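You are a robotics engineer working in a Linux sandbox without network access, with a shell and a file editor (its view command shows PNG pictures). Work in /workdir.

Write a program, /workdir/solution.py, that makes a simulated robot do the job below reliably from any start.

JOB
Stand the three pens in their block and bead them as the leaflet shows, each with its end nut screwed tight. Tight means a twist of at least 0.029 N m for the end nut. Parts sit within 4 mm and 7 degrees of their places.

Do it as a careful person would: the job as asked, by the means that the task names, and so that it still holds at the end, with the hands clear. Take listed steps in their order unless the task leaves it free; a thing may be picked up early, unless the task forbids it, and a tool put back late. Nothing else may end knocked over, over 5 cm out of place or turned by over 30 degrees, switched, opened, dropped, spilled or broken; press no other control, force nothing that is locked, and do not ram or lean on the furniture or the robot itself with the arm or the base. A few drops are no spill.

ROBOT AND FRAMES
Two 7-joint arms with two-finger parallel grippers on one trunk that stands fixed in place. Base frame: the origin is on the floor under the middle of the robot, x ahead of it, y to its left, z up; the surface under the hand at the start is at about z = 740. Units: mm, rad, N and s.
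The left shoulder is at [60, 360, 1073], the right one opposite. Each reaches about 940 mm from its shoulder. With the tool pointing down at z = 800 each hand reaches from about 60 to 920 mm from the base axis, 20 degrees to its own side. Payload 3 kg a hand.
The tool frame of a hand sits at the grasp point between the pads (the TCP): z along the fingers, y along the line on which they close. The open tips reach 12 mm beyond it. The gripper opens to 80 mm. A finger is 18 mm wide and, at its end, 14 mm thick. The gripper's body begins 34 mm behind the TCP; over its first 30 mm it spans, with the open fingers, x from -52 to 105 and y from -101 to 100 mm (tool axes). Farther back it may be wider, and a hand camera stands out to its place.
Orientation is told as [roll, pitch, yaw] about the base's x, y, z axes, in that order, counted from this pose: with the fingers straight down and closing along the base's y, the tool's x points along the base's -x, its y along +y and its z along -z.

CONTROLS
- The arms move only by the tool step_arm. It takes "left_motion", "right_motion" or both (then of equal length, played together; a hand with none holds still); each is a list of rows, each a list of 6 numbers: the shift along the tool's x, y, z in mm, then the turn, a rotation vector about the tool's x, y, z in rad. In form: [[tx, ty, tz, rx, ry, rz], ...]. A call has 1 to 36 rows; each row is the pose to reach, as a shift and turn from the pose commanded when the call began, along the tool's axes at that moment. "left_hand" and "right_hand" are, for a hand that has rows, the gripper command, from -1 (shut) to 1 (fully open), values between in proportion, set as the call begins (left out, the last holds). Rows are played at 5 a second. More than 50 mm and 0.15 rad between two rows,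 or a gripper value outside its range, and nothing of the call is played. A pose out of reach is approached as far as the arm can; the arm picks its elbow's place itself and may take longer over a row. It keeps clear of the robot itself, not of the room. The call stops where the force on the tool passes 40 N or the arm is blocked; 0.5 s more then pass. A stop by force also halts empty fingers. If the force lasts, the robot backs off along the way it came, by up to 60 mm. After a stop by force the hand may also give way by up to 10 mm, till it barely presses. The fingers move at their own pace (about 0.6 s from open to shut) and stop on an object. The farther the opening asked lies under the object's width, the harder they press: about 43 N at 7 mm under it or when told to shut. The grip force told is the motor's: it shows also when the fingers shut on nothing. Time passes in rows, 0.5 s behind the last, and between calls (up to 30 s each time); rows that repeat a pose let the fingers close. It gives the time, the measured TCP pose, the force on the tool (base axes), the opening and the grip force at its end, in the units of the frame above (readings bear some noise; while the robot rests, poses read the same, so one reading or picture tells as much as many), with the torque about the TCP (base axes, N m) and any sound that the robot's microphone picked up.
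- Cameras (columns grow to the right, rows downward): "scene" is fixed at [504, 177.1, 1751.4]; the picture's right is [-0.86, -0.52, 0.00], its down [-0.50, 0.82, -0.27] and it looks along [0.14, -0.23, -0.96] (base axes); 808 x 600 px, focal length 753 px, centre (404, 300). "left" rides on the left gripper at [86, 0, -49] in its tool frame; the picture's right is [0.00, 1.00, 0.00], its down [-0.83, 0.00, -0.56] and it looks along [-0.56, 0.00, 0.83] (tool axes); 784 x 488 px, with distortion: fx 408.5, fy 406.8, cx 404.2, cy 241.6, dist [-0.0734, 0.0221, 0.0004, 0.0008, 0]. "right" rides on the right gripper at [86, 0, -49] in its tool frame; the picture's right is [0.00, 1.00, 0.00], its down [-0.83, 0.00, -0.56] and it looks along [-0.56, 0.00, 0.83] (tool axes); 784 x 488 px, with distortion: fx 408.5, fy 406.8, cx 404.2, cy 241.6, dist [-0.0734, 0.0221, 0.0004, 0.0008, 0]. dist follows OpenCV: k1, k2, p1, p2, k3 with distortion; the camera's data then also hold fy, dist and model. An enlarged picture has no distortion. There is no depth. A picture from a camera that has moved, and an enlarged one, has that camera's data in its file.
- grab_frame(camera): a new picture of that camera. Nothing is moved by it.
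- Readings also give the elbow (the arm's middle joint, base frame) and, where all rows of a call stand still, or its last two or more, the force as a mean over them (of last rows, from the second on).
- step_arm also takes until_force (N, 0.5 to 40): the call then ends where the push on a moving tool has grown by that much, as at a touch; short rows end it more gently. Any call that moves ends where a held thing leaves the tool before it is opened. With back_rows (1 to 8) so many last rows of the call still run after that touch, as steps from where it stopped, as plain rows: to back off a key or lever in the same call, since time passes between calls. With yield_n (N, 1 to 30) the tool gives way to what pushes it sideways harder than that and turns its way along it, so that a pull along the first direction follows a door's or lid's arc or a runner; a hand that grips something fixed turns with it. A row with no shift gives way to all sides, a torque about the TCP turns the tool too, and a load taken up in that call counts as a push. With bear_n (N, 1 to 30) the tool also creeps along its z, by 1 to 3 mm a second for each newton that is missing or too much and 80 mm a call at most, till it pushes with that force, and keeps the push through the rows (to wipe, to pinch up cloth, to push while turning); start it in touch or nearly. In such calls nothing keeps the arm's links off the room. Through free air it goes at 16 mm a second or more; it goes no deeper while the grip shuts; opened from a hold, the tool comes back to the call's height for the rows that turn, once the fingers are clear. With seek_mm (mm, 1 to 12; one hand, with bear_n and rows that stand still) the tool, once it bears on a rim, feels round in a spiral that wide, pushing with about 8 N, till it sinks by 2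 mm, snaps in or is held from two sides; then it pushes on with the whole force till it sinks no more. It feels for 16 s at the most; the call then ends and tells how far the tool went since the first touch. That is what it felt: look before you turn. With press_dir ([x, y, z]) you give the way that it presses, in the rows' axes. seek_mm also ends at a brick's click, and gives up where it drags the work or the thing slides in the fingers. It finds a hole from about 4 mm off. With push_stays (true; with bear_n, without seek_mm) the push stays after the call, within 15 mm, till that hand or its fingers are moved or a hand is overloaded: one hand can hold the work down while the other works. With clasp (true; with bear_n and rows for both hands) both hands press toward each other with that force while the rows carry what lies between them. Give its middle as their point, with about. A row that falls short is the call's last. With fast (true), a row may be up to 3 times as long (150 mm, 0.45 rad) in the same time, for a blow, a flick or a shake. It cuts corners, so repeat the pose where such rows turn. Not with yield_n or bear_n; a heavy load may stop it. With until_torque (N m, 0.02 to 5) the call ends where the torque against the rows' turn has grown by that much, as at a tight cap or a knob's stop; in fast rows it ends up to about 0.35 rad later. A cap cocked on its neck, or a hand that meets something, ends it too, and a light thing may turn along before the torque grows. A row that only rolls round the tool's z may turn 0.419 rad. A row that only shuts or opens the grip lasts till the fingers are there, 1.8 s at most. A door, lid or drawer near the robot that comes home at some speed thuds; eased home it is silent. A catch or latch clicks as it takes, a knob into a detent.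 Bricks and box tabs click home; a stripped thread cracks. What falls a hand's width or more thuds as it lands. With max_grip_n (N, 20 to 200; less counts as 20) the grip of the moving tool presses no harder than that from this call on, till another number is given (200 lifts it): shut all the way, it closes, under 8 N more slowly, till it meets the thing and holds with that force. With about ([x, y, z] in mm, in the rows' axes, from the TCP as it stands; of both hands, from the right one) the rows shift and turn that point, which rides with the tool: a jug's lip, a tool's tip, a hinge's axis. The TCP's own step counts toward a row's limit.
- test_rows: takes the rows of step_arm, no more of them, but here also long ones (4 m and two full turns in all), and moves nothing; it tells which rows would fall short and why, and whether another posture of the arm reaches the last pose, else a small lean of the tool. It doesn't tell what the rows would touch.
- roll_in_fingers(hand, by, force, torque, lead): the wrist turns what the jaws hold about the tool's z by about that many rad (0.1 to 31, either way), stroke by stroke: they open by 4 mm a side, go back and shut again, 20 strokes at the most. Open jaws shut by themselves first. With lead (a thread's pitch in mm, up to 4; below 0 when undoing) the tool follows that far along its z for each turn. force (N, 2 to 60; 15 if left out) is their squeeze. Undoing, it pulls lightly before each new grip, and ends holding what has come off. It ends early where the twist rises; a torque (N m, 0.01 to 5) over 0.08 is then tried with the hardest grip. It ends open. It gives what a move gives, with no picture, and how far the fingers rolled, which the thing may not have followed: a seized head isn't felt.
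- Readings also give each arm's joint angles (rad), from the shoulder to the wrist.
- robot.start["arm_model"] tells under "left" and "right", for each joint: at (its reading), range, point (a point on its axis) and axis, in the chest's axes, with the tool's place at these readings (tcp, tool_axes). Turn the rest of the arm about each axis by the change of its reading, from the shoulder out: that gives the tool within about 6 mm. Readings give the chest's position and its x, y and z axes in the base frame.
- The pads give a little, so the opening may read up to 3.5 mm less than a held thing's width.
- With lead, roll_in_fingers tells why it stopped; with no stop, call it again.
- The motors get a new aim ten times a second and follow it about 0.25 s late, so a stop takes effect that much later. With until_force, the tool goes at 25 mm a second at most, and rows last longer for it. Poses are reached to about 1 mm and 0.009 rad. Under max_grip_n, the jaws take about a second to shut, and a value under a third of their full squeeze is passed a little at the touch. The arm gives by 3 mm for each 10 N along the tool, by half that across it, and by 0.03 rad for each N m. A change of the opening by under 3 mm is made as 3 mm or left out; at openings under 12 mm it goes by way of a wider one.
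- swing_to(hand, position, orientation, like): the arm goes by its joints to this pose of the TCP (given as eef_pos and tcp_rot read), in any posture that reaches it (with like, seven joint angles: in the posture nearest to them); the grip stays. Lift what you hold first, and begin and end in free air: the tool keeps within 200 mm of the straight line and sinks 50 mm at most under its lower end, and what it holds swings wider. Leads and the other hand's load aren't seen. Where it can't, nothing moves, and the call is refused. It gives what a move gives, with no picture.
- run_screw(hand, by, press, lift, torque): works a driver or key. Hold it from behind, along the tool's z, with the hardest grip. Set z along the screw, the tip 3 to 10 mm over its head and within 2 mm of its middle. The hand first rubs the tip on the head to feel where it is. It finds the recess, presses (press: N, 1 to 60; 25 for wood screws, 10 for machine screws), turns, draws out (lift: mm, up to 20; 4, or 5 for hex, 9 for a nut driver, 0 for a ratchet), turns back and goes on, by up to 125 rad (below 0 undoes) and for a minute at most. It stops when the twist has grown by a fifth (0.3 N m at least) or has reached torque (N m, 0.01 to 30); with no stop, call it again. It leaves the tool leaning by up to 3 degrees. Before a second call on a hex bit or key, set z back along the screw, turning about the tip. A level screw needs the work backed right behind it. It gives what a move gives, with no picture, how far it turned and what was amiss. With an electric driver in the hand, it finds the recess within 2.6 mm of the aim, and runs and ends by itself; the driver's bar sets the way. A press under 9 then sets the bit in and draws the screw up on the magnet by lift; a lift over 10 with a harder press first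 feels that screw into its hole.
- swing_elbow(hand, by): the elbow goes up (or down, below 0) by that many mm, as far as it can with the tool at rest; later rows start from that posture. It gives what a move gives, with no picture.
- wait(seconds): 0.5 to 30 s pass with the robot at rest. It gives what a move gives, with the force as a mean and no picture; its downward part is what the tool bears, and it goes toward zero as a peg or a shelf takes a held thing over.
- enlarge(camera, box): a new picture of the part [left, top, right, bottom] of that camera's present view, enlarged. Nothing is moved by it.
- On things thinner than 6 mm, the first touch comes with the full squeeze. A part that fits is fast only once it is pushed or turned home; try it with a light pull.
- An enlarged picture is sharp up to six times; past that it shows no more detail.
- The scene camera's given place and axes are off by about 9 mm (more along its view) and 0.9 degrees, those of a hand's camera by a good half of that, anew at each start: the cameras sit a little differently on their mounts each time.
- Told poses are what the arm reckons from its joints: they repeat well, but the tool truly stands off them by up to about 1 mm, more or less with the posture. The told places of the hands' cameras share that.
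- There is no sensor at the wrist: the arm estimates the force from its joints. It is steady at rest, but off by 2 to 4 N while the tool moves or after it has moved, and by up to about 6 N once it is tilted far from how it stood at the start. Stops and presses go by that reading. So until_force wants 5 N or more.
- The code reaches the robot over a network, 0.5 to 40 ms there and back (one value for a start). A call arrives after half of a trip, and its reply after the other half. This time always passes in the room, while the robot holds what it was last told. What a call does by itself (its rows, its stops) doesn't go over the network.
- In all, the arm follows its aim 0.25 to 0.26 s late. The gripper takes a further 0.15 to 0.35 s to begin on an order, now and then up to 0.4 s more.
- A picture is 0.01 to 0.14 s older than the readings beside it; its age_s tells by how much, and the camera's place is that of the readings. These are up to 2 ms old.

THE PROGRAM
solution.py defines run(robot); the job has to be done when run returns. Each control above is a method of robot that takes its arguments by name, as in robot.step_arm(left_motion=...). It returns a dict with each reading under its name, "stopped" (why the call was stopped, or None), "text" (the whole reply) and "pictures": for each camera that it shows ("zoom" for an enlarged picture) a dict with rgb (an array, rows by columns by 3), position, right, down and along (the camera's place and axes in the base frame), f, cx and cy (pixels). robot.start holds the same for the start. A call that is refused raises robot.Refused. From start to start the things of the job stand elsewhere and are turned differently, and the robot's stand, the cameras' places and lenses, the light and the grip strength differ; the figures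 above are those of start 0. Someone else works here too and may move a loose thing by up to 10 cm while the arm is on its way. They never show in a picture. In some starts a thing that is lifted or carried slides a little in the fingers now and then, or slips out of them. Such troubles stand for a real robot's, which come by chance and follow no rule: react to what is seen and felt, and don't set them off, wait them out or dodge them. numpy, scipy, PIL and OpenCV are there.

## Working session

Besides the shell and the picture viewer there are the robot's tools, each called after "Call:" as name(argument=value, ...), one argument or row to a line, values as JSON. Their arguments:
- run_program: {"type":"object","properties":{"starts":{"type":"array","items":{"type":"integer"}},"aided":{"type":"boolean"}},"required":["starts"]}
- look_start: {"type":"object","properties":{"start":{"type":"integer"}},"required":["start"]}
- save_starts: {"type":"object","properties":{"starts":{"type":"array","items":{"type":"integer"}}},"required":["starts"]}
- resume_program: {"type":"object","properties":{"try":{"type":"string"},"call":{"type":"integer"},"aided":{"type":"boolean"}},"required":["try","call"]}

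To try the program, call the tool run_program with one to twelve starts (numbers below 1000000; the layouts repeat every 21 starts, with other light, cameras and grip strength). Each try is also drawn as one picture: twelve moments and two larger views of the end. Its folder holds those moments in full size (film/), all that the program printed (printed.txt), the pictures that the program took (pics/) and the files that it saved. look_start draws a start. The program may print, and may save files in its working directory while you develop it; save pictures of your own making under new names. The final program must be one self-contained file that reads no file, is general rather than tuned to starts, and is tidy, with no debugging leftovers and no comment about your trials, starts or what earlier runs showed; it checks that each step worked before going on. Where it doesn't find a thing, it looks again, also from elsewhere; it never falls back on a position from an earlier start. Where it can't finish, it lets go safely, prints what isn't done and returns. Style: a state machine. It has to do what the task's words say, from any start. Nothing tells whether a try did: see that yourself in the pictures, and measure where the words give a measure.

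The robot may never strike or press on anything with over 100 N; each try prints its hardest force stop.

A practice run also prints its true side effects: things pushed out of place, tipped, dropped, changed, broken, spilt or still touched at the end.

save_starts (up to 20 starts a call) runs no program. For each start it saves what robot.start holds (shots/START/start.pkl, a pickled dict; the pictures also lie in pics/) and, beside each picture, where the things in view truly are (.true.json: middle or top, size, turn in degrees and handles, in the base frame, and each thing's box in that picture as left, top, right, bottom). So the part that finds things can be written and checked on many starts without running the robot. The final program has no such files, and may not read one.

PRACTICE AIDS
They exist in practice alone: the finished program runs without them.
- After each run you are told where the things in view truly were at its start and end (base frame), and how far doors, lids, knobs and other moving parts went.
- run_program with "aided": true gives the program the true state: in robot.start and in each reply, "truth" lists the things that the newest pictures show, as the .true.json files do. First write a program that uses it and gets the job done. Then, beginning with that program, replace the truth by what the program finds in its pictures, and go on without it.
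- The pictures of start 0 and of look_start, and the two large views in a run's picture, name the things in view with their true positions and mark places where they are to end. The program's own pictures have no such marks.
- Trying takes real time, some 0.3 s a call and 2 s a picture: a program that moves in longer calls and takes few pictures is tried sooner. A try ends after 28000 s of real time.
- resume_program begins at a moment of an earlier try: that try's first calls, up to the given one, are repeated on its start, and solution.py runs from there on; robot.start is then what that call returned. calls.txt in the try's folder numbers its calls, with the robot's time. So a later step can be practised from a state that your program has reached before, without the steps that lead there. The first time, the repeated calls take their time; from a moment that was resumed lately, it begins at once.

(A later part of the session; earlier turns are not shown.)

View /workdir/view/a.png

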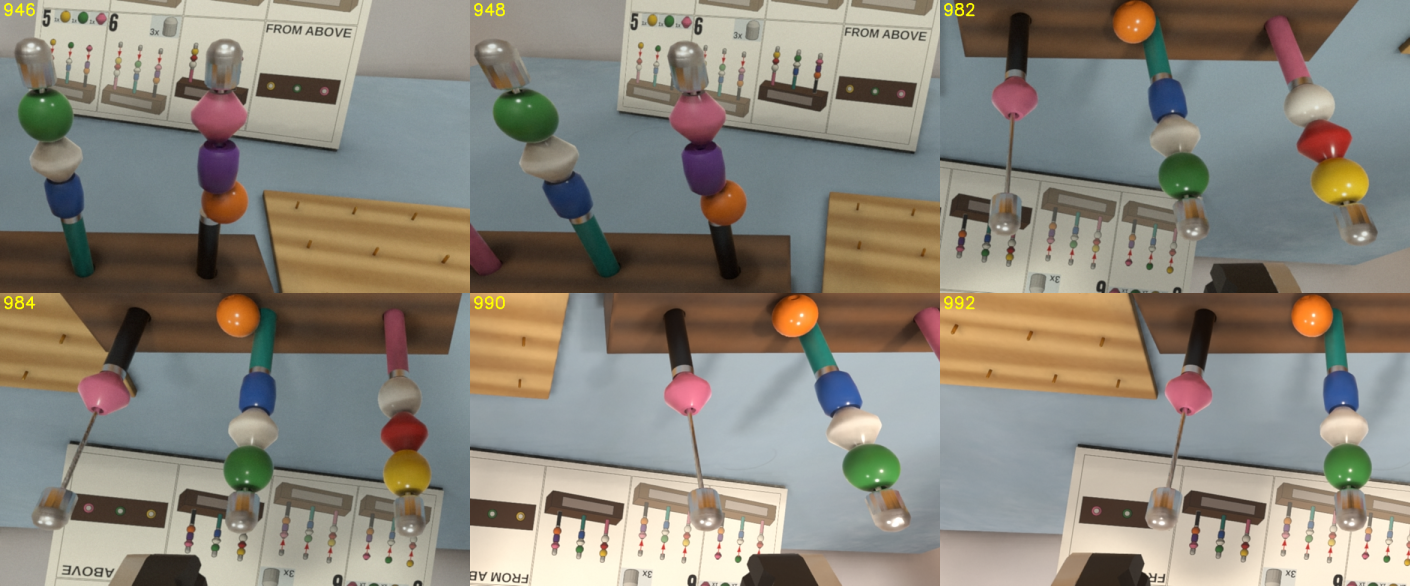

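View /workdir/runs/064_start193/film.png

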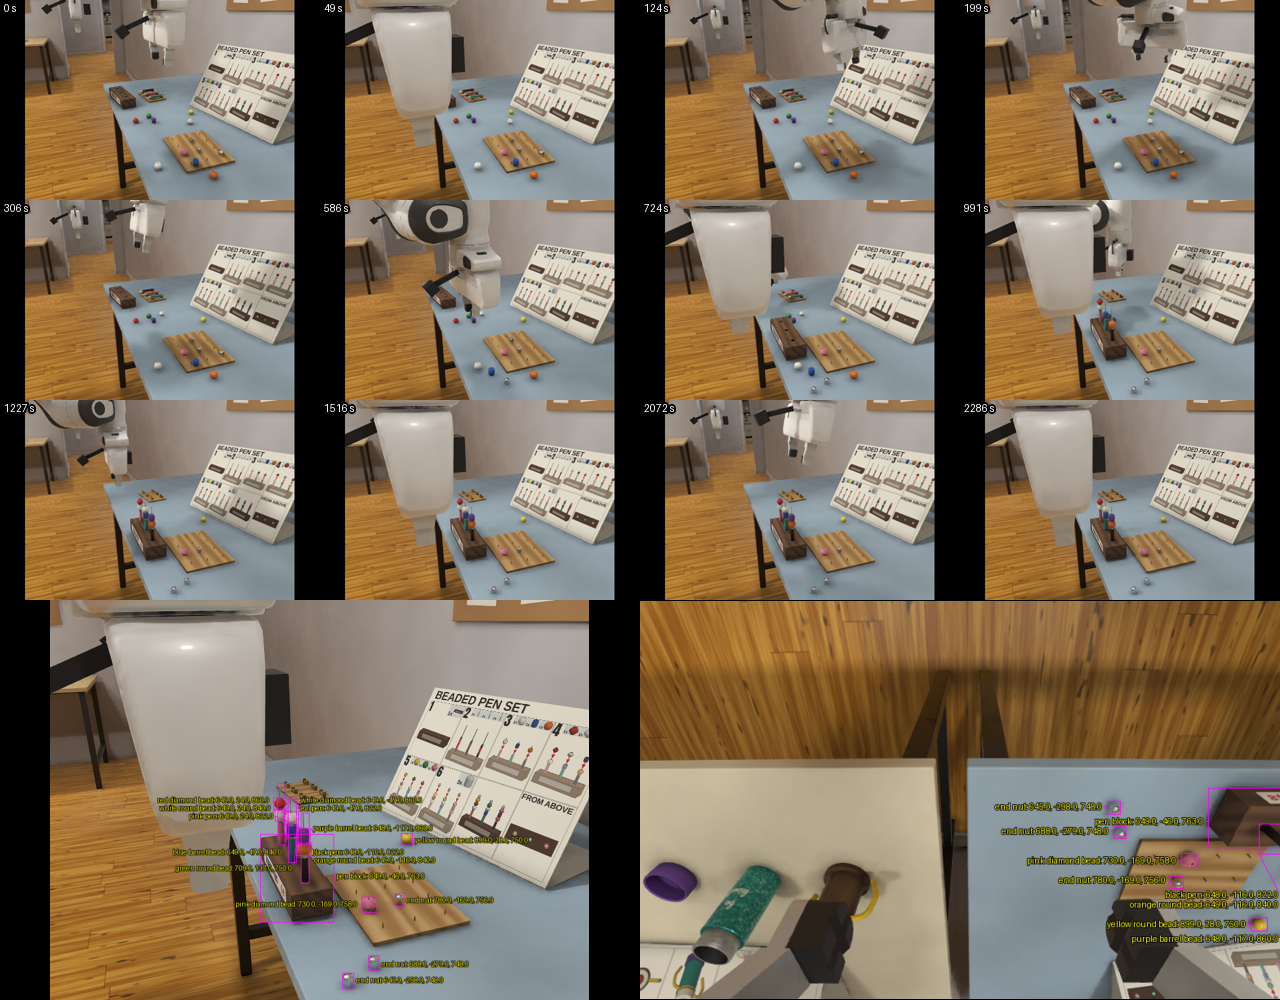

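```bash
cd /workdir && cat src/f_table.py
```

```text
# ------------------------------------------------------------------------ the things and the room around them

PATTERN = {"pink": ("white round", "red diamond", "yellow round"),     # from left to right, seen from the label
           "teal": ("blue barrel", "white diamond", "green round"),
           "black": ("orange round", "purple barrel", "pink diamond")}
WIDTH = {"round": 21.6, "diamond": 22.4, "barrel": 17.4, "nut": 13.0, "pen": 11.0, "rod": 2.0, "block": 64.0}
OPENING = {"round": 30.0, "diamond": 31.0, "barrel": 28.0, "nut": 23.0, "pen": 27.0, "rod": 13.0, "block": 80.0}
HALF_HEIGHT = {"round": 10.0, "diamond": 10.0, "barrel": 10.0, "nut": 8.0}
GRIP_HEIGHT = {"pen": 57.0, "block": 36.0}
LEAST_TILT, MOST_TILT = -25.0, 45.0                 # beyond these the hand's body meets the table before the fingers
HOLD_HEIGHT, STANDBY, THREAD_DEPTH, INSERT_DEPTH = 69.0, 75.0, 24.0, 30.0
WIDE_BASE, NARROW_BASE, HOVER, LIFT = 60.0, 45.0, 55.0, 30.0
REACH = 740.0                                       # from the shoulder, seen from above, for work at ease
TURN_Z = 870.0                                      # the TCP's height while a pen is turned upright
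PRISING_ROLL = 0.187                                # lifts one finger over a peg while the other is down on the board
DRIFT, DRAW = 5.0, 25.0                             # how far the block may creep, and how far it is drawn off a part
LEFTMOST = 135.0                                    # for a pen beyond this y the arms get in each other's way


def sheet_of_balls(size, radius):
    """Rows of x, y, z and radius that cover the top of a slab."""
    x, y = (np.linspace(radius - side / 2, side / 2 - radius, int(side / 8) + 1) for side in size[:2])
    return np.insert(cuboid(x, y, (size[2] - radius,)), 3, radius, axis=1)


def string_of_balls(start, end, radius):
    return np.insert(cuboid((0,), (0,), np.linspace(start, end, int((end - start) / 5) + 1)), 3, radius, axis=1)


def cluster_of_balls(places, offsets, radius):
    return np.insert((places[:, None] + offsets).reshape(-1, 3), 3, radius, axis=1)


BALLS = {
    "block": sheet_of_balls(BLOCK_SIZE, 3),
    "board": np.vstack([sheet_of_balls(BOARD_SIZE, 3), cluster_of_balls(PEGS, np.outer((11, 15.5), UP), 2)]),
    "cradle": np.vstack([sheet_of_balls(CRADLE_SIZE, 3),
                         cluster_of_balls(SUPPORTS, cuboid((-9, -3, 3, 9), (-1.5, 1.5), (10, 17)), 3.5)]),
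    "round": string_of_balls(0, 0, 11), "diamond": string_of_balls(0, 0, 11.3), "barrel": string_of_balls(-3, 3, 9),
    "nut": string_of_balls(-3, 2, 7), "pen": np.vstack([string_of_balls(4, 78, 5.5), string_of_balls(82, 147, 1.5)]),
    "beaded pen": np.vstack([string_of_balls(40, 80, 7), string_of_balls(90, 135, 14), string_of_balls(145, 148, 7)]),
}


def balls_of(kind, p, R):
    return np.c_[BALLS[kind][:, :3] @ R.T + p, BALLS[kind][:, 3]]


def hand_boxes(opening):
    """Low and high corners, in the tool frame, of the finger tips, the fingers, the hand's body and its camera."""
    tips, fingers = opening / 2 + 15, opening / 2 + 26
    return np.array([[[-9, -tips, -6], [9, tips, 12]], [[-11, -fingers, -34], [11, fingers, -6]],
                     [[-52, -101, -100], [55, 101, -34]], [[55, -45, -100], [105, 45, -34]]])


def hand_depth(R):
    """How far the hand's lowest point lies under the TCP."""
    return (hand_boxes(20) * -R[2]).max(axis=1).sum(axis=1).max()


def clearance(p, R, opening, balls):
    """The least gap between the hand and any of the balls."""
    boxes, near = hand_boxes(opening), balls[norm(balls[:, :3] - p) < 220]
    beyond = np.abs(((near[:, :3] - p) @ R)[:, None] - boxes.mean(axis=1)) - np.ptp(boxes, axis=1) / 2
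    return (norm(np.maximum(beyond, 0)) + np.minimum(beyond.max(axis=-1), 0) - near[:, 3:]).min(initial=50.0)


def reachable(arm, p, R, balls, stretched=False):
    """Whether the arm has an easy posture for a pose, with its links clear of the table and of the balls."""
    posture, strain = arm.posture(p, R, stretched)
    if strain > 6 or posture[12] < TABLE + 70:
        return False
    if any(norm(p[:2] - q[:2]) < 25 and norm(turn_between(R, Q)) < 0.3 for q, Q in arm.shunned):
        return False
    gaps = [distance_to_line(balls[:, :3], start, end) - balls[:, 3] for start, end in arm.links(p, R, posture)]
    return np.min(gaps, initial=np.inf) > (54 if stretched else 64)


def fits(arm, p, R, opening, balls, margin):
    return clearance(p, R, opening, balls) > margin and reachable(arm, p, R, balls)


def low_way(arm, course, balls, levels):
    """The poses that take a loaded hand along a course, climbing to a higher level only where it must; or None."""
    last = course[0]
    way = [(at_height(last[0], levels[0]), last[1])]
    for (p, R), (q, Q) in zip(course, course[1:]):
        for place, axes in poses_between((p, R), (q, Q), int(norm(q - p) / 30) + 4):
            step = next((k for k, z in enumerate(levels) if fits(arm, at_height(place, z), axes, 40, balls, 15)), None)
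            if step is None:
                return None
            if step:
                way += [(at_height(last[0], z), last[1]) for z in (levels[0], levels[step])]
            levels, last = levels[step:], (place, axes)
        way.append((at_height(q, levels[0]), Q))
    return way


def in_sight(target, p, R, balls):
    """Whether the camera of a hand at a pose has a free view of a target."""
    tall = balls[(norm(balls[:, :2] - target[:2]) > 16) & (balls[:, 2] + balls[:, 3] > target[2] + 14)]
    return (distance_to_line(tall[:, :3], target, p + R @ CAMERA_PLACE) > tall[:, 3] + 8).all()


def holds(arm, width):
    """Whether the shut fingers are about a width apart."""
    return -4.5 < arm.width - width < 5


def gap_on_table(first, second):
    """The least gap between two sets of balls, seen from above."""
    return (norm(first[:, None, :2] - second[:, :2]) - first[:, 3:] - second[:, 3]).min(initial=np.inf)


def room_at(spot, balls):
    return gap_on_table(np.r_[spot, 0][None], balls)


class Thing:
    """Something on the table. Its place is None while it has to be looked for."""

    def __init__(self, colour, kind):
        self.colour, self.kind = colour, kind
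        self.p, self.R = None, np.eye(3)
        self.placed, self.moves = False, 0
        self.leeway = 0                             # how far the fingers may nudge its neighbours to get at it
        self.real = self                            # in a copy made for planning: the thing that it stands for

    def __str__(self):
        return f"{self.colour} {self.kind}" + " bead" * (self.kind in ("round", "diamond", "barrel"))

    @property
    def axis(self):
        return self.R[:, 2]

    @property
    def upright(self):
        return self.axis[2] > 0.99

    def point(self, height):
        return self.p + height * self.axis

    @property
    def anchor(self):
        """The point at which it is best gripped."""
        return self.point(GRIP_HEIGHT.get(self.kind, 0))

    def span_at(self, point):
        """How wide it is at a point, and how far the fingers open to take it there."""
        kind = "rod" if self.kind == "pen" and (point - self.p) @ self.axis > BARREL_END else self.kind
        return WIDTH[kind], OPENING[kind]

    def covers(self, point, size):
        """Whether points lie over a rectangle of a size around it."""
        if self.p is None:
            return np.zeros(point.shape[:-1], bool)
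        return (np.abs((point[..., :2] - self.p[:2]) @ self.R[:2, :2]) < size[:2] / 2).all(axis=-1)

    def balls(self):
        return balls_of(self.kind, self.p, self.R)

    def settled(self, p, R, standing):
        """A copy of it, for planning, as it comes to rest on the table after it is let go in a pose."""
        twin = copy.copy(self)
        twin.p = at_height(p, TABLE + (HALF_HEIGHT[self.kind] if standing else WIDTH[self.kind] / 2))
        twin.R = np.eye(3) if standing else pointing(heading(azimuth_of(R[:, 2]))) if self.kind == "nut" else R
        return twin


class Part(Thing):
    """A bead or nut, which belongs at a certain height on a certain pen."""

    def __init__(self, name, pen, layer):
        super().__init__(*name.split())
        self.pen, self.layer = pen, layer
        self.release = max(SEATS[layer] + 1.5, PEN_LENGTH - THREAD_DEPTH)


class Pen(Thing):
    def __init__(self, colour, slot):
        super().__init__(colour, "pen")
        self.slot, self.tight = slot, False
        self.parts = [Part(name, self, layer) for layer, name in enumerate(PATTERN[colour] + ("steel nut",))]

    def shape(self, count, pieces=5):
        """The topmost pieces of the standing pen with so many parts on it."""
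        solids = [lathe([(5.5, HOLE_DEPTH + 1), (5.5, BARREL_END)])]
        solids += [SHAPES[part.kind].solids[0] + seat * UP for part, seat in zip(self.parts[:count], SEATS)]
        solids += [rod(SEATS[count] - 10)] if count < 4 else []
        return Shape(solids[-pieces:], step=0.8)


class Grasp:
    """A way to hold a thing: the tool's pose when it is taken, and the thing's pose in the tool frame."""

    def __init__(self, arm, thing, p, R):
        self.arm, self.thing, self.p, self.R = arm, thing, p, R
        self.offset, self.axes = (thing.p - p) @ R, R.T @ thing.R
        self.width, self.opening = thing.span_at(p)
        self.bias = np.zeros(3)                     # how far the camera misplaces the thing in the hand

    @property
    def shape(self):
        """What the hand's camera sees of the held thing; None where it sees too little."""
        if self.thing.kind == "pen":
            return SHAPES["collar"] if 40 < -self.offset @ self.axes[:, 2] < 71 and self.axes[0, 2] > 0 else None
        return SHAPES[self.thing.kind] if isinstance(self.thing, Part) else None

    @property
    def place(self):
        """Where the held thing is now."""
        return self.arm.p + self.arm.R @ self.offset

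    @property
    def upright_tilt(self):
        """The tool's tilt at which the thing stands upright."""
        return np.degrees(np.arctan2(self.axes[0, 2], -self.axes[2, 2]))

    @property
    def righting_tilt(self):
        """The tilt for setting the thing on the table so that a bead or nut stands and a pen lies level, or None."""
        tilt = self.upright_tilt - 90 * (self.thing.kind == "pen")
        tilt = tilt if self.thing.kind == "nut" else wrapped(2 * tilt - 20) / 2 + 10
        allowed = np.clip(tilt, LEAST_TILT, MOST_TILT)
        return allowed if abs(tilt - allowed) < 24 and abs(self.axes[1, 2]) < 0.2 else None

    def pose(self, p, azimuth):
        """The tool's pose that holds the thing upright at p."""
        R = tool(azimuth, self.upright_tilt)
        return p - R @ self.offset, R

    def viewing_pose(self, seat, azimuth):
        """The tool's pose, with the thing upright, in which the camera sees a standing pen past the fingers."""
        R = tool(azimuth, self.upright_tilt)
        return seat + PEN_LENGTH * UP - R @ (5, 0, 41), R


class Table:
    """What is known about the table and the things on it, and plans for handling them."""

    def __init__(self, left, right):
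        self.left, self.right = left, right
        self.block, self.board, self.cradle = Thing("pen", "block"), Thing("bead", "board"), Thing("pen", "cradle")
        self.pens = [Pen(colour, slot) for slot, colour in enumerate(PATTERN, -1)]
        self.parts = [pen.parts[layer] for layer in range(4) for pen in self.pens]
        self.inside = np.zeros(GRID.shape[:2])      # distance from the table's edge
        self.free = self.inside > 0                 # where nothing has been found yet
        self.leaflet = np.zeros((0, 4))
        self.site = None                            # the block's pose for the work

    def loose(self, things):
        return [thing for thing in things if not thing.placed and thing.p is not None]

    def seat(self, pen, site=None):
        """Where a pen's tip stands in the block."""
        p, R = site or (self.block.p, self.block.R)
        return p + pen.slot * HOLE_PITCH * R[:, 0] + PEN_SEAT * UP

    def approach(self, site=None):
        """The azimuth square to the block that leads away from the robot."""
        across = (site or (self.block.p, self.block.R))[1][:, 1]
        return azimuth_of(across * np.sign(across[0]))

    def obstacles(self, *skipped, site=None, leeway=0, drift=0):
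        """Balls for all that is on the table; with a site, as it will be once the pens stand in the block there."""
        things = self.loose([self.board, self.cradle] + self.parts + self.pens + [self.block] * (site is None))
        balls = [self.leaflet] + [thing.balls() - [0, 0, 0, leeway * (thing is not self.block)]
                                  for thing in things if thing not in skipped]
        stand = [balls_of("block", *site)] if site and self.block not in skipped else []
        stand += [balls_of("beaded pen", self.seat(pen, site), np.eye(3)) for pen in self.pens
                  if (site or pen.placed) and pen not in skipped]
        return np.vstack(balls + [piece + [0, 0, 0, drift] for piece in stand])

    def floor_under(self, point):
        """The height of what a thing rests on: the table, the board or the cradle."""
        for tray, size in ((self.board, BOARD_SIZE), (self.cradle, CRADLE_SIZE)):
            if tray.covers(point, size + 2) and point[2] > TABLE + size[2] + 3:
                return TABLE + size[2]
        return TABLE

    def other(self, arm):
        return self.right if arm is self.left else self.left

    def arms_for(self, point):
        return (self.left, self.right) if point[1] > 0 else (self.right, self.left)

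    def vantage(self, target, distance, tilts, azimuths=None):
        """An arm and a pose from which it sees a target, freely if that can be, with room to step to both sides."""
        balls = self.obstacles()
        for freely, arm in itertools.product((True, False), self.arms_for(target)):
            easiest = azimuth_of(target - arm.shoulder) + 180 + np.r_[0, -40, 40, -80, 80, -130, 130, 180]
            for azimuth, tilt in itertools.product(azimuths or easiest, tilts):
                R = tool(azimuth, tilt)
                p = arm.aim(target, R, distance)
                if all((in_sight(target, side, R, balls) or not freely) and fits(arm, side, R, 80, balls, 12)
                       for side in (p - WIDE_BASE * R[:, 1], p + WIDE_BASE * R[:, 1])):
                    return arm, p, R
        raise OutOfSight(f"no arm can look at {np.round(target)}")

    def ways(self, thing):
        """Points, azimuths and tilts at which a thing can be gripped, each with a cost."""
        anchor, azimuth, tipped = thing.anchor, azimuth_of(thing.axis), np.degrees(np.arccos(min(thing.axis[2], 1)))
        if thing.kind == "block":
            return [(anchor, azimuth_of(thing.R[:, 0]) + turned, 0, 0) for turned in (0, 180)]
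        if thing.kind == "pen":
            best = 0 if anchor[2] < self.floor_under(anchor) + 7.5 else -12     # square fingers get lower
< truncated lines 309-324 >
...pen by any part of it and, with the
        finger tips, a bead or nut that is far away or close beside the block."""
        if thing.kind == "block":
            ends = [azimuth_of(thing.R[:, 0]) + turned for turned in (0, 180)]
            return [(thing.anchor - off * heading(azimuth), azimuth, tilt, off / 10 + tilt / 10) for azimuth in ends
                    for off, tilt in ((45, 0), (45, 16), (75, 0), (75, 16), (75, 32), (92, 32), (92, 45))]
        if thing.kind == "pen":
            azimuth, slope = azimuth_of(thing.axis), np.degrees(np.arcsin(thing.axis[2]))
            points = [(thing.point(height), abs(height - 50) / 40) for height in (24, 34, 44, 54, 64, 76)]
            points += [(thing.point(height) + raised * UP, 2 + height / 100 + raised / 4)
                       for height in (96, 110, 124, 138) for raised in (0, 7)]
            return [(point, azimuth + 90 - 90 * way, way * slope + tilt, cost + abs(tilt) / 8)
                    for point, cost in points for way in (1, -1) for tilt in (0, -18, 18, 32)]
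        ways = [(azimuth_of(thing.p - arm.shoulder) + turned, tilt, short, abs(turned) / 20)
                for arm in (self.left, self.right) for turned in range(-48, 49, 12)
                for tilt in (24, 34, 40, 45) for short in (0, 2.5, 4.5)]
        ways += [(self.approach() + side + turned, tilt, short, 1 + abs(turned) / 20) for side in (0, 90, 180, 270)
                 for turned in range(-20, 21, 5) for tilt in (LEAST_TILT, -16) for short in (0, 2.5, 4.5, 6.5)]
        return [(thing.p - np.sign(tilt) * short * heading(azimuth), azimuth, tilt, short + cost)
                for azimuth, tilt, short, cost in ways]

    def grasps(self, thing, site=None, spare=False):
        """The grasps that are within reach and clear of all else, also on the way down, the best first."""
        around, found = self.obstacles(thing.real, site=site, leeway=thing.leeway, drift=DRIFT * bool(site)), []
        for anchor, azimuth, tilt, cost in self.spare_ways(thing) if spare else self.ways(thing):
            R, floor, (width, opening) = tool(azimuth, tilt), self.floor_under(anchor), thing.span_at(anchor)
            lift = max(floor + 1.5 + hand_depth(R) - anchor[2], 0)
            p = anchor + lift * (UP - np.tan(np.radians(tilt / 2)) * heading(azimuth))
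            between = np.abs((around[:, :3] - p) @ R[:, 1]) + around[:, 3] < width / 2
            between &= norm(around[:, :3] - anchor) <= 25
            balls = around[(around[:, 2] + around[:, 3] > floor + 0.5) & ~between]
            gap = clearance(p, R, opening, balls)
            if gap > 0.5 and lift < 11:
                cost += 12 / min(gap, 12) + 6 * (not in_sight(anchor, p + HOVER * UP, R, balls))
                for rank, arm in enumerate(self.arms_for(anchor) if spare or thing.kind != "pen" else [self.left]):
                    twist = abs(wrapped(azimuth - azimuth_of(anchor - arm.shoulder) - 180))
                    found.append((cost + rank / 2 + twist / 180, Grasp(arm, thing, p, R), balls))
        for _, grasp, balls in sorted(found, key=lambda item: item[0]):
            if (all(reachable(grasp.arm, grasp.p + z * UP, grasp.R, balls, spare and not z) for z in (0, 170))
                    and all(clearance(grasp.p + z * UP, grasp.R, grasp.opening, balls) > 0 for z in range(5, 100, 5))):
                yield grasp

    def turning_poses(self, grasp):
        """Poses that turn a held pen upright, low over the most open place; none where there is no room."""
        arm, balls = grasp.arm, self.obstacles(grasp.thing)

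        def openness(spot):
            rooms = self.inside[cell_of(spot)], room_at(spot, balls), REACH + 80 - norm((spot - arm.shoulder)[:2])
            return min(*rooms, 120) - norm(spot - arm.p) / 20

        for spot in sorted(cuboid(range(620, 821, 20), range(100, 521, 20), (TURN_Z,)), key=openness, reverse=True):
            azimuth = azimuth_of(spot - arm.shoulder) + 40          # askew, so that the wrist turns over smoothly
            poses = [(spot, tool(azimuth, grasp.upright_tilt - lean)) for lean in (90, 45, 0)]
            if all(fits(arm, p, R, 40, balls, 30) for p, R in poses):
                return poses
        return []

    def under_hand(self, grasp, p, R):
        """The other parts that a grasping hand would meet in a pose."""
        others = [part for part in self.loose(self.parts) if part is not grasp.thing.real]
        return [part for part in others if clearance(p, R, grasp.opening, part.balls()) < 0.5]

    def blocking(self, part):
        """The parts that have to make way before a hand can get at a part."""
        twin = copy.copy(part)
        twin.leeway = 30
        grasp = next(itertools.chain(self.grasps(twin), self.grasps(twin, spare=True)), None)
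        return self.under_hand(grasp, grasp.p, grasp.R) if grasp else []

    def behind_block(self, part):
        """Whether a part lies behind the block while that has room to be drawn toward the robot."""
        block, away = self.block.balls(), heading(self.approach())
        return (gap_on_table(part.balls(), block) < 180 and (part.p - self.block.p) @ away > 0
                and min(self.inside[cell_of(ball[:3] - DRAW * away)] for ball in block) > 5)

    def threading_azimuth(self, grasp, site=None):
        """An azimuth in which the held part can be taken over its pen's rod and down along it, or None."""
        part = grasp.thing
        seat, balls = self.seat(part.pen, site), self.obstacles(part.pen, site=site)
        easiest = azimuth_of(seat - grasp.arm.shoulder) + 180
        for turned in sorted(range(-165, 181, 15), key=abs):
            p, R = grasp.pose(seat + part.release * UP, easiest + turned)
            above = grasp.viewing_pose(seat, easiest + turned)[0]
            stations = [p] + [above + side * NARROW_BASE * R[:, 1] for side in (-1, 1)]
            if all(fits(grasp.arm, station, R, 40, balls, 4) for station in stations):
                return easiest + turned
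        return None

    def threading_grasp(self, part, site=None):
        """A grasp with which a part can go straight onto its pen, or None."""
        tried = set()
        for grasp in self.grasps(part, site) if part.upright else ():
            manner = (grasp.arm, round(grasp.upright_tilt))
            if manner not in tried and self.threading_azimuth(grasp, site) is not None:
                return grasp
            tried.add(manner)
        return None

    def handy(self, thing):
        """Whether a thing lies so that the next step with it can be done."""
        if thing.upright:
            return self.threading_grasp(thing, self.site) is not None
        grasp = next(self.grasps(thing), None)
        return grasp is not None and grasp.righting_tilt is not None

    def setting_down(self, grasp, site=None):
        """The tool's pose that sets a held thing down on a free and handy spot, upright if that can be; or None."""
        thing, arm, balls = grasp.thing, grasp.arm, self.obstacles(grasp.thing)
        if thing.kind == "block":
            p, R = site or self.site
            poses = [grasp.pose(p, attitude(R @ grasp.axes.T)[0] + turned) for turned in (0, 180)]
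            return next((pose for pose in poses if fits(arm, *pose, 80, balls, 1)), None)
        tilt = attitude(grasp.R)[1] if grasp.righting_tilt is None else grasp.righting_tilt
        standing = grasp.righting_tilt is not None and thing.kind != "pen"
        hull = np.vstack(SHAPES[thing.kind].solids) @ grasp.axes.T + grasp.offset
        taken = np.vstack([self.obstacles(thing, site=self.site), balls])
        spots = cuboid(range(585, 820, 20), range(-440, 460, 20), (TABLE + PEN_SEAT,))
        row = np.array([self.seat(pen, self.site) for pen in self.pens[::2]])
        behind = row - 90 * heading(self.approach(self.site))       # where the left hand will be
        spots = spots[(distance_to_line(spots, *row) > 80) & (distance_to_line(spots, *behind) > 130)]
        spots = spots[norm(spots[:, :2] - arm.shoulder[:2]) < REACH]
        spots = spots[[self.inside[cell_of(spot)] > 42 and room_at(spot, taken) > 38 for spot in spots]]
        stride = 40 * np.clip(thing.moves - 2, 0, 4)                # farther each time that it has not helped
        spots = spots[np.argsort(np.abs(norm(spots - grasp.p) - stride) + 0.5 * np.abs(spots[:, 0] - 660))]
        while len(spots):
            for turned in sorted(range(-150, 181, 30), key=abs):
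                R = tool(attitude(grasp.R)[0] + turned, tilt)
                p = at_height(spots[0], TABLE + max(hand_depth(R) + 1.0, 0.4 - (hull @ R[2]).min()))
                twin = thing.settled(p + R @ grasp.offset, R @ grasp.axes, standing)
                rooms = gap_on_table(twin.balls(), balls), min(self.inside[cell_of(ball)] for ball in twin.balls()) - 10
                if min(rooms) > 20 and fits(arm, p, R, grasp.opening, balls, 5):
                    if self.handy(twin):
                        return p, R
                    if standing:
                        break
            spots = spots[norm(spots - spots[0]) > 50]
        return None

    def moving_grasp(self, thing, site=None):
        """A grasp with which a thing can be put in a better place, or None."""
        tried, spare = set(), () if thing is self.block else self.grasps(thing, spare=True)
        for grasp in itertools.chain(self.grasps(thing), spare):
            manner = (grasp.righting_tilt is not None, grasp.arm, attitude(grasp.R)[1].round())
            if not manner[0] and thing.moves and any(righting for righting, _, _ in tried):
                continue
            if (manner not in tried or thing.kind == "block") and self.setting_down(grasp, site) is not None:
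                return grasp
            tried.add(manner)
        return None

    def dragging(self, grasp):
        """A shift that slides the block, held by an end, past as few parts as may be to where it can be lifted."""
        block, twin, fixed = self.block, copy.copy(self.block), self.obstacles(self.block, *self.parts)
        found = []
        for length, azimuth in itertools.product(range(25, 151, 25), range(105, 256, 15)):
            shift = length * heading(azimuth)
            swept = np.vstack([balls_of("block", block.p + share * shift, block.R)[::2] for share in (0.3, 0.6, 1)])
            if gap_on_table(swept, fixed) > 2 and min(self.inside[cell_of(ball)] for ball in swept[::7]) > 12:
                pushed = sum(gap_on_table(swept, part.balls()) < 2 for part in self.loose(self.parts))
                found.append((length + 100 * pushed, shift))
        for _, shift in sorted(found, key=lambda item: item[0]):
            twin.p = block.p + shift - 12 * unit(shift)             # with some reach to spare
            if any(self.grasps(twin)) and fits(grasp.arm, grasp.p + shift, grasp.R, 80, fixed, 2):
                return shift
        return None

    def pegs_by(self, part):
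        """The board's pegs at the height of their tops, the nearest to a part first."""
        pegs = self.board.p + PEGS @ self.board.R.T + PEG_TOP * UP
        return pegs[np.argsort(norm((pegs - part.p)[:, :2]))]

    def wedged(self, part):
        """Whether a part is a bead that is stuck on a peg beside its hole."""
        return part.kind != "nut" and 2.5 < norm((self.pegs_by(part)[0] - part.p)[:2]) < 7.5

    def prising(self, bead):
        """An arm, a pose and a span with one finger at a wedged bead, over its peg, and the other behind the next."""
        own, *others = self.pegs_by(bead)
        brace = max((peg for peg in others if norm(peg - own) < 60), key=lambda peg: (peg - own) @ (bead.p - own))
        along = unit(at_height(brace - bead.p, 0))
        near, far = at_height(bead.p, own[2]) - WIDTH[bead.kind] / 2 * along, brace + 1.5 * along
        for arm, turned in itertools.product(self.arms_for(bead.p), (-90, 90)):
            R = turn(PRISING_ROLL * np.cross(UP, along)) @ tool(azimuth_of(along) + turned)
            p = (near + far) / 2 - 12 * R[:, 2]
            if fits(arm, p, R, norm(far - near) + 9, self.obstacles(bead, self.board), 0):
                return arm, p, R, norm(far - near)
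        raise Setback(f"there is no way to free the {bead}")

    def from_the_right(self):
        """The pens in the order of their holes, from the robot's right."""
        return sorted(self.pens, key=lambda pen: self.seat(pen)[1])

    def next_to_tighten(self):
        return next(pen for pen in self.from_the_right() if not pen.tight)

    def holding_pose(self, pen, site=None):
        """The left tool's pose for holding a standing pen by its barrel."""
        azimuth = self.approach(site)
        return self.seat(pen, site) + HOLD_HEIGHT * UP - 4 * heading(azimuth), tool(azimuth, 88)

    def suits(self, site, margin):
        """Whether all of the work can be done with the block at a site."""
        block = balls_of("block", *site)
        fixed = self.obstacles(self.block, *self.parts)
        if min(self.inside[cell_of(ball)] for ball in block[::7]) < 12 + margin or not -12 < self.approach(site) < 24:
            return False
        if gap_on_table(block[::2], fixed) < 3 + margin:
            return False
        for pen in self.pens:
            p, R = self.holding_pose(pen, site)
            top = self.seat(pen, site) + 160 * UP
            if top[1] > LEFTMOST - margin:
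                return False
            beyond = top + (20 + margin) * heading(azimuth_of(top - self.right.shoulder))
            if not (all(fits(self.left, p - back * R[:, 2], R, 40, fixed, margin) for back in (0, STANDBY))
                    and fits(self.right, beyond, LEVEL, 40, fixed, 45)):
                return False
        if site[0] is not self.block.p and not self.moving_grasp(self.block, site):
            return False
        return all(any(self.grasps(pen, site)) or not any(self.grasps(pen)) for pen in self.loose(self.pens))

    def choose_site(self):
        """The suitable pose of the block that needs the least rearranging, or None."""
        block, parts = self.block, np.array([at_height(part.p, TABLE) for part in self.loose(self.parts)])
        sites = [((block.p, block.R), 0.0, 2)]
        for x, y, azimuth in itertools.product(range(600, 740, 12), range(-190, 130, 12), (-8, 0, 8, 16, 22)):
            along = azimuth_of(block.R[:, 0]) + wrapped(2 * (azimuth + 90 - azimuth_of(block.R[:, 0]))) / 2
            sites.append(((np.array([x, y, TABLE]), turn(UP * np.radians(along))),
                          3 + abs(x - 650) / 35 + abs(y - 30) / 150 + abs(azimuth - 8) / 30, 10))

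        def effort(item):
            (p, R), cost, _ = item
            near = distance_to_line(parts, p - HOLE_PITCH * R[:, 0], p + HOLE_PITCH * R[:, 0])
            return cost + np.clip((90 - near) / 30, 0, 1).sum()

        return next((site for site, _, margin in sorted(sites, key=effort) if self.suits(site, margin)), None)
```

```bash
cd /workdir && cat dev/dz.py && cat dev/mc.py | head -60 && cat src/b_arm.py
```

```text
# dead zones for a moved part while the pens stand
import os; os.environ['OMP_NUM_THREADS']=os.environ['OPENBLAS_NUM_THREADS']='1'
import sys,time; sys.path.insert(0,'/workdir/dev')
from st import *
from multiprocessing import Pool
cv2.setNumThreads(1)
def base(run,k=4):
    for f in sorted(glob.glob(f'/workdir/runs/{run}/states/*_choose.pkl'),key=lambda f:int(os.path.basename(f).split('_')[0])):
        J=load(f)
        if sum(p.placed for p in J.table.parts)>=k: return f
def probe(a):
    f,x,y,which=a; J=load(f); T=J.table; T.left.shunned=[]; T.right.shunned=[]; th=next(p for p in T.parts if not p.placed and p.kind==which)
    p=np.array([x,y,TABLE+HALF_HEIGHT[th.kind]])
    if T.inside[cell_of(p)]<12 or gap_on_table(np.r_[p,11][None],T.obstacles(th))<1: return '.'
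    th.p,th.R=p,np.eye(3); T.site=(T.block.p,T.block.R)
    n=0
    for _ in range(30):
        try: s=J.errand_for(th,*[q for q in T.loose(T.parts) if q is not th])
        except Setback: return 'X%d'%n
        if s.__name__=='draw_block': n+=1; T.block.p=T.block.p-DRAW*heading(T.approach()); T.site=(T.block.p,T.block.R)
        if s.__name__=='fetch' and n: return 'D%d'%n
        if s.__name__=='fetch': return ('t' if J.purpose==J.thread else 'm' if J.grasp.thing is th else 'o') if not th.leeway else 'l'
if __name__=='__main__':
    f=base(sys.argv[1]); T=load(f).table; print(f,T.block.p,T.approach())
    xs=eval(sys.argv[2]); ys=eval(sys.argv[3]); t=time.time()
    R=Pool(2).map(probe,[(f,x,y,(sys.argv[4:]+['diamond'])[0]) for x in xs for y in ys],1)
    print('y',ys)
    for i,x in enumerate(xs): print(x,' '.join(R[i*len(ys):(i+1)*len(ys)]))
    print(time.time()-t)
# offline planner test from saved first-choose states, with noise and disturbances
import os; os.environ['OMP_NUM_THREADS']=os.environ['OPENBLAS_NUM_THREADS']='1'
import sys,time; sys.path.insert(0,'/workdir/dev')
from st import *
cv2.setNumThreads(1)
first={}
for d in sorted(glob.glob('/workdir/runs/0*_start*')):
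    fs=sorted(glob.glob(d+'/states/*_choose.pkl'),key=lambda f:int(os.path.basename(f).split('_')[0]))
    if fs and len(fs)>3 and int(os.path.basename(fs[0]).split('_')[0])<260 and 54<=int(os.path.basename(d)[:3])<=60: first[int(d.split('start')[1])%21]=fs[0]
def disturb(T,th,rng):
    for _ in range(200):
        p=th.p+rng.uniform(30,100)*heading(rng.uniform(0,360)); p[2]+=0
        if T.inside[cell_of(p)]<15 or p[0]>920: continue
        if gap_on_table(np.r_[p,11][None],T.obstacles(th))>2:
            p[2]=TABLE+(HALF_HEIGHT[th.kind] if th.upright else WIDTH[th.kind]/2); th.p=p; th.R=turn(UP*rng.uniform(-1,1))@th.R; return
def disturb_block(T,rng):
    b=T.block
    for _ in range(400):
        p=b.p+rng.uniform(50,100)*heading(rng.uniform(0,360)); R=turn(UP*rng.uniform(-0.3,0.3))@b.R; balls=balls_of('block',p,R)
        if min(T.inside[cell_of(x)] for x in balls)<5 or gap_on_table(balls,T.obstacles(b))<3: continue
        b.p,b.R=p,R; return 'BDIST %s/%.0f'%(p[:2].round(),azimuth_of(R[:,0]))
    return 'nodist'
def refresh(J,l):
    import re
    T=J.table; d=os.path.dirname(os.path.dirname(first[l])); r=Run(os.path.basename(d))
    n=next(int(m[1]) for x in open(d+'/dev_log.txt') if (m:=re.match(r'\[(\d+) \d+s\] find_fixtures',x)))
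    J.overview=r.at(n,6)
    for v in J.overview: v.arm=J.left if v.arm.side=='left' else J.right
    keep=[(t,t.p,t.R) for t in (T.block,T.board,T.cradle)]; old=len(T.leaflet); J.find_fixtures()
    for t,p,R in keep: t.p,t.R=p,R
    dp=depth_in(T.free)
    return 'leaf %d>%d free %.0f'%(old,len(T.leaflet),min(dp[cell_of(t.anchor)] for t in T.parts+T.pens+[T.block]))
def sim(l,seed):
    rng=np.random.default_rng(seed*100+l); J=load(first[l]); T=J.table; out=[]; t0=time.time(); worst=0
    for t in T.parts+T.pens+[T.block]: t.p=t.p+np.r_[rng.normal(0,0.4,2),0]*(seed>0)
    hit=rng.integers(0,14) if seed else -1
    if seed>=100: hit=-1; out.append(disturb_block(T,rng))
    try:
        for n in range(45):
            t1=time.time(); st=J.choose(); worst=max(worst,time.time()-t1)
            if st.__name__=='draw_block': T.block.p=T.block.p-DRAW*heading(T.approach()); out.append('DRAW'); continue
            if st.__name__!='fetch': break
            if J.purpose==J.drag_block: T.block.p=T.block.p+T.dragging(J.grasp); T.block.moves+=1; out.append('DRAG>%s'%T.block.p[:2].round()); continue
            g=J.grasp; th=g.thing; az,tilt=attitude(g.R); pur=J.purpose.__name__
            if pur=='insert':
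                g.arm.p=g.p; tp=T.turning_poses(g); out.append('T%s/%.0f'%(tp[0][0][:2].astype(int),min(T.inside[cell_of(tp[0][0])],gap_on_table(np.r_[tp[0][0],0][None],T.obstacles(th)))) if tp else 'NOTURN')
            if n>=hit>=0 and isinstance(th,Part): hit=-1; disturb(T,th,rng); out.append('DIST %s>%s'%(str(th)[:8],th.p[:2].round())); continue
            th.moves+=1
            if isinstance(th,Part) and seed: g.axes=turn([0,rng.normal(0,0.04),0])@g.axes
            if pur=='thread' and T.threading_azimuth(g) is None: pur='set_down'
            if pur=='set_down':
                pose=T.setting_down(g)
                if pose is None: out.append('NOROOM '+str(th)); continue
                p,R=pose; th.p,th.R=p+R@g.offset,R@g.axes; res=np.degrees(np.arccos(min(abs(th.axis[2]),1)))
                if th.kind=='block': th.p[2]=740; out.append('BLOCK>%s/%.0f'%(th.p[:2].round(),T.approach()))
                else:
                    out.append('mv:%s.%s.%.0f'%(str(th)[:8].replace(' ','_'),g.arm.side[0],res))
                    tw=th.settled(th.p,th.R,res<26); th.p,th.R=tw.p,tw.R
                    if th.kind!='nut' and th.axis[2]<0: th.R=pointing(-th.axis)
            else:

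# -------------------------------------------------------------------------------------------------- arms

LEVEL = tool(180)                                   # the orientation that reads as [0, 0, 0]
UPPER_ARM = np.array([82.5, 0.0, 316.0])            # link vectors: shoulder to elbow, elbow to wrist, wrist to TCP
FOREARM = np.array([-82.5, 0.0, 384.0])
WRIST_TO_TCP = np.array([-88.0, 0.0, 207.0])
STRAIGHT_ELBOW = np.arccos(unit(UPPER_ARM) @ unit(FOREARM))
CAMERA_PLACE = np.array([86.0, 0.0, -49.0])         # nominal camera mount in the tool frame
CAMERA_AXES = unit(np.array([[0, 1, 0], [-0.827, 0, -0.562], [-0.562, 0, 0.827]])).T
MOUNT_SPREAD = np.array([6, 6, 10, 0.015, 0.015, 0.015, 0.005])
SAFE_Z, SWING_Z = 935.0, 1020.0                     # TCP heights for straight moves and for swings over the pens


class Arm:
    """One arm: its latest readings, its postures and its moves."""

    def __init__(self, robot, side):
        model = robot.start["arm_model"][side]
        self.robot, self.side = robot, side
        self.sign = 1 if side == "left" else -1
        self.limits = np.array(model["range"])
        self.shoulder = np.add(robot.start["chest position"], model["point"][0])
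        self.home = np.array([480.0, self.sign * 480.0, 1050.0])
        self.mount = np.zeros(7)                    # true camera against the told one: shift, turn and focal length
        self.gains = np.ones(3)                     # its camera's colour balance
        self.calibrated = False
        self.load = None                            # the Grasp with which it carries something
        self.shunned = []                           # poses that it failed to get to
        self.read(robot.start)

    def read(self, reply):
        self.p = np.array(reply[self.side + "_eef_pos"])
        self.R = Rotation.from_euler("xyz", reply[self.side + "_tcp_rot"]).as_matrix() @ LEVEL
        self.joints = np.array(reply[self.side + "_joint angles"])
        self.width = reply[self.side + "_gripper_width"]
        return reply

    def postures(self, p, R):
        """All postures for a tool pose: rows of seven joint angles, the elbow and the wrist."""
        q7 = np.linspace(*self.limits[6], 160)
        r6 = R @ spin(2, self.sign * q7)
        wrist = p - r6 @ WRIST_TO_TCP
        span = wrist - self.shoulder
        upper, fore = norm(UPPER_ARM), norm(FOREARM)
        cosine = (norm(span) ** 2 - upper ** 2 - fore ** 2) / (2 * upper * fore)
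        q4 = STRAIGHT_ELBOW + np.arccos(np.clip(cosine, -1, 1))
        span4 = spin(1, -q4) @ UPPER_ARM + FOREARM
        span6 = np.einsum("nji,nj->ni", r6, span)
        ratio = span4[:, 2] / np.hypot(span6[:, 0], span6[:, 2])
        solvable = (np.abs(cosine) < 1) & (np.abs(ratio) < 1)
        found = []
        for flip in (1, -1):
            q6 = np.arctan2(-span6[:, 0], span6[:, 2]) + flip * np.arccos(np.clip(ratio, -1, 1))
            q6 = (q6 + np.pi / 2) % (2 * np.pi) - np.pi / 2
            span5 = np.einsum("nij,nj->ni", spin(1, q6), span6)
            q5 = np.arctan2(-span5[:, 1] * span4[:, 0], span5[:, 0] * span4[:, 0])
            r3 = r6 @ spin(1, -q6) @ spin(2, -q5) @ spin(1, -q4)
            for lean in (1, -1):
                q1 = np.arctan2(lean * r3[:, 1, 2], lean * r3[:, 0, 2])
                q2 = lean * np.arccos(np.clip(r3[:, 2, 2], -1, 1))
                q3 = np.arctan2(lean * r3[:, 2, 1], -lean * r3[:, 2, 0])
                mirror = -self.sign
                found.append(np.c_[mirror * q1, q2, mirror * q3, q4, mirror * q5, q6, q7,
                                   self.shoulder + r3 @ UPPER_ARM, wrist][solvable])
        return np.vstack(found)

    def posture(self, p, R, stretched=False):
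        """The easiest posture for a tool pose and its strain, or None. Stretched, the elbow may be almost straight."""
        rows = self.postures(p, R)
        least_bend, most_droop = (0.42, 110) if stretched else (0.56, 30)
        room = np.minimum(rows[:, :7] - self.limits[:, 0], self.limits[:, 1] - rows[:, :7])
        room[:, 3] = np.minimum(room[:, 3], rows[:, 3] - least_bend)
        usable = (room.min(axis=1) > 0.08) & (rows[:, 9] > self.shoulder[2] - most_droop)
        usable &= (np.abs(rows[:, 4]) < 1.9) | is_level(R)      # the wrist flips over only for a level hand
        if not usable.any():
            return None, np.inf
        rows, room = rows[usable], room[usable]
        strain = rows[:, 2] ** 2 + 0.3 * rows[:, 4] ** 2 + (0.1 / room).sum(axis=1)
        return rows[strain.argmin()], strain.min()

    def links(self, p, R, posture):
        """The middle lines of the arm's thick parts, from the hand's flange to the elbow."""
        axes = R @ turn([0, 0, self.sign * posture[6]]) @ turn([0, -posture[5], 0])
        wrist, along, bulge = posture[10:13], axes[:, 2], -self.sign * 75 * axes[:, 1]
        flange = p - WRIST_TO_TCP[2] * R[:, 2]
        return [(p - 150 * R[:, 2], flange), (flange, wrist), (wrist, wrist - FOREARM[2] * along),
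                (wrist, wrist + bulge), (wrist + bulge, wrist - 250 * along)]

    def play(self, rows, opening=None, **options):
        options[self.side + "_motion"] = np.asarray(rows, float).tolist()
        if opening is not None:
            options[self.side + "_hand"] = float(np.clip(opening / 40 - 1, -1, 1))
        return self.read(self.robot.step_arm(**options))["stopped"]

    def move(self, p, R=None, pace=40.0, rest=0, **options):
        """Straight move to a pose, at so many mm a row. Returns why it was stopped, or None."""
        while True:
            way = np.r_[self.R.T @ (p - self.p), np.zeros(3) if R is None else turn_between(self.R, R)]
            count = int(max(norm(way[:3]) / pace, norm(way[3:]) / 0.14)) + 1
            shares = np.r_[np.arange(1, count + 1) / count, np.ones(rest)]
            stopped = self.play(np.outer(shares[:36], way), **options)
            if stopped or len(shares) <= 36:
                return stopped

    def is_at(self, p, R):
        return norm(self.p - p) < 4 and norm(turn_between(self.R, R)) < 0.04

    def go(self, p, R=None, **options):
        """A move through free air, which has to arrive."""
        R = self.R if R is None else R
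        stopped = self.move(p, R, **options)
        if not stopped and not self.is_at(p, R):
            if self.joints[3] < STRAIGHT_ELBOW and p[2] >= SAFE_Z:      # bent the wrong way, the arm can't draw in
                self.swing(self.aloft(p, R), R)
            stopped = self.move(p, R, rest=2)
        if stopped or not self.is_at(p, R):
            self.shunned += [] if stopped and self.load else [(p, R)]
            raise Setback(f"the {self.side} arm did not get to {np.round(p)}: {stopped or 'it fell short'}")

    def settle(self, p):
        """Takes out what is left of the position error."""
        for tolerance in (0.3, 0.5, 0.9):
            if norm(self.p - p) > tolerance:
                self.go(p, rest=1)

    def grip(self, opening, **options):
        if abs(self.width - opening) > 3:
            self.play(np.zeros((2, 6)), opening, **options)

    def roll(self, angle):
        """Turns the tool about its own z."""
        count = int(abs(angle) / 0.41) + 1
        if self.play(np.outer(np.arange(1, count + 1) / count, [0, 0, 0, 0, 0, angle])):
            raise Setback(f"the {self.side} wrist was stopped in its turn")

    def aloft(self, p, R, back=0):
        """A position at swinging height where the elbow is well bent: over p or nearer to the shoulder."""
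        for nearer in range(back, back + 200, 15):
            high = at_height(p - nearer * heading(azimuth_of(p - self.shoulder)), max(p[2], SWING_Z))
            posture = self.posture(high, R)[0]
            if posture is not None and posture[3] > 1.1:
                return high
        return at_height(p, max(p[2], SWING_Z))

    def swing(self, p, R):
        """Goes to a pose by the joints. Returns False where the robot finds no way."""
        posture = self.posture(p, R)[0]
        if posture is None:
            return False
        angles = Rotation.from_matrix(R @ LEVEL.T).as_euler("xyz")
        try:
            reply = self.read(self.robot.swing_to(hand=self.side, position=p.tolist(), orientation=angles.tolist(),
                                                  like=posture[:7].tolist()))
        except self.robot.Refused:
            return False
        if reply["stopped"]:
            raise Setback(f"the {self.side} arm was stopped in its swing: {reply['stopped']}")
        return True

    def rise(self):
        if self.p[2] < SAFE_Z - 2:
            self.go(at_height(self.p, SAFE_Z))

    def travel(self, p, R):
        """Goes up, swings by the joints and comes down on a pose."""
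        goal = self.posture(p, R)[0]
        if goal is None:
            raise Setback(f"the {self.side} arm can't reach {np.round(p)}")
        self.rise()
        if np.abs(goal[:7] - self.joints).max() > 0.7:
            if self.p[2] < SWING_Z - 5:
                self.go(self.aloft(self.p, self.R))
            if not any(self.swing(self.aloft(p, R, back), R) for back in (0, 70)):
                halfway = np.array([560.0, self.sign * 200.0, SWING_Z + 30])
                self.swing(halfway, self.R)
                if not any(self.swing(place, R) for place in (halfway, self.home)):
                    raise Setback(f"the {self.side} arm finds no way to {np.round(p)}")
                self.swing(self.aloft(p, R, 30), R)
        if p[2] < SAFE_Z and norm(self.p[:2] - p[:2]) + 100 * norm(turn_between(self.R, R)) > 6:
            self.go(at_height(p, SAFE_Z), R)
        self.go(p, R, rest=1)

    def courses(self, p, R):
        """Lists of poses that lead to a pose, turning on the way, last or first, the way the wrist has room for."""
        start, goal = at_height(self.p, p[2]), self.posture(p, R)[0]
        (azimuth, tilt), (last_azimuth, last_tilt) = attitude(self.R), attitude(R)
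        about = azimuth_of(p - self.shoulder) - azimuth_of(start - self.shoulder)
        about += 0 if goal is None else self.sign * np.degrees(goal[6] - self.joints[6])
        about += wrapped(last_azimuth - azimuth - about)
        shares = np.linspace(0, 1, int(abs(about) / 70) + 2)
        turns = [tool(azimuth + share * about, tilt + share * (last_tilt - tilt)) for share in shares]
        yield [(start + share * (p - start), Q) for share, Q in zip(shares, turns)]
        yield [(start, turns[0])] + [(p, Q) for Q in turns]
        yield [(start, Q) for Q in turns] + [(p, R)]

    def park(self):
        if norm(self.p - self.home) > 20:
            self.travel(self.home, LEVEL)

    def aim(self, target, R, distance):
        """TCP position from which the camera looks straight at a target."""
        return target - R @ (CAMERA_PLACE + distance * CAMERA_AXES[:, 2])

    def look(self, points=None, margin=12.0):
        """An undistorted picture: the whole view, or enlarged around some points."""
        size = np.array(self.robot.start["pictures"][self.side]["rgb"].shape[1::-1])
        low, high = np.zeros(2), size
        if points is not None:
            lens = self.robot.start["pictures"][self.side]
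            seen = (np.atleast_2d(points) - self.p - self.R @ (CAMERA_PLACE + CAMERA_AXES @ self.mount[:3]))
            seen = seen @ self.R @ CAMERA_AXES @ turn(self.mount[3:6])
            depth = np.maximum(seen[:, 2:], 20)
            slope = seen[:, :2] / depth
            slope *= 1 + lens["dist"][0] * np.minimum(norm(slope)[:, None], 1.2) ** 2
            corners = np.r_[slope - margin / depth, slope + margin / depth] * lens["f"] + [lens["cx"], lens["cy"]]
            half = size / 2 * np.clip((np.ptp(corners, axis=0) / size).max(), 1 / 6, 1)
            middle = np.clip((corners.min(axis=0) + corners.max(axis=0)) / 2, half, size - half)
            low, high = middle - half, middle + half
        reply = self.robot.enlarge(camera=self.side, box=[int(v) for v in (*low, *high)])
        return View(reply["pictures"]["zoom"], self)

    def stereo(self, p, R, baseline, points, margin=12.0):
        """Two pictures of some points, from both sides of a pose."""
        views = []
        for side in (-1, 1):
            if norm(self.p - p - side * baseline * R[:, 1]) > 3:
                self.go(p + side * baseline * R[:, 1], R, rest=1)
            views.append(self.look(points, margin))
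        return views
```

```bash
cd /workdir && sed -n 305,328p src/f_table.py
```

```text
        if thing.kind == "block":
            return [(anchor, azimuth_of(thing.R[:, 0]) + turned, 0, 0) for turned in (0, 180)]
        if thing.kind == "pen":
            best = 0 if anchor[2] < self.floor_under(anchor) + 7.5 else -12     # square fingers get lower
            return [(anchor + shift * thing.axis, azimuth, 90 - tipped + tilt, abs(tilt - best) / 4 + abs(shift) / 2)
                    for shift in (0, -4, 4, -8, 8) for tilt in (-12, -6, 0, 5)]
        if thing.upright:
            return [(anchor, turned, tilt, abs(tilt) / 8)
                    for turned in range(0, 360, 15) for tilt in (0, 12, -12, 24, -24, 34)]
        ways = [(anchor, azimuth + turned, tilt, 20 + abs(tilt) / 8 + 3 * (turned % 90 > 0) + (turned % 180 > 0))
                for turned in range(0, 360, 15) for tilt in (0, 12, -12, 24, -24)]
        leans = [(0, tipped), (180, -tipped)] + [(0, tipped - 180), (180, 180 - tipped)] * (thing.kind != "nut")
        for tilt, (turned, lean) in itertools.product(range(int(LEAST_TILT), int(MOST_TILT) + 1, 5), leans):
            left_over = abs(tilt + lean - np.clip(tilt + lean, LEAST_TILT, MOST_TILT))
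            if left_over < 23:
                ways.append((anchor, azimuth + turned, tilt, left_over / 4 + (abs(tilt) + abs(tilt + lean)) / 60))
        return ways

    def spare_ways(self, thing):
        """Ways that serve only to put a thing elsewhere: the block by an end, a pen by any part of it and, with the
        finger tips, a bead or nut that is far away or close beside the block."""
        if thing.kind == "block":
            ends = [azimuth_of(thing.R[:, 0]) + turned for turned in (0, 180)]
            return [(thing.anchor - off * heading(azimuth), azimuth, tilt, off / 10 + tilt / 10) for azimuth in ends
```

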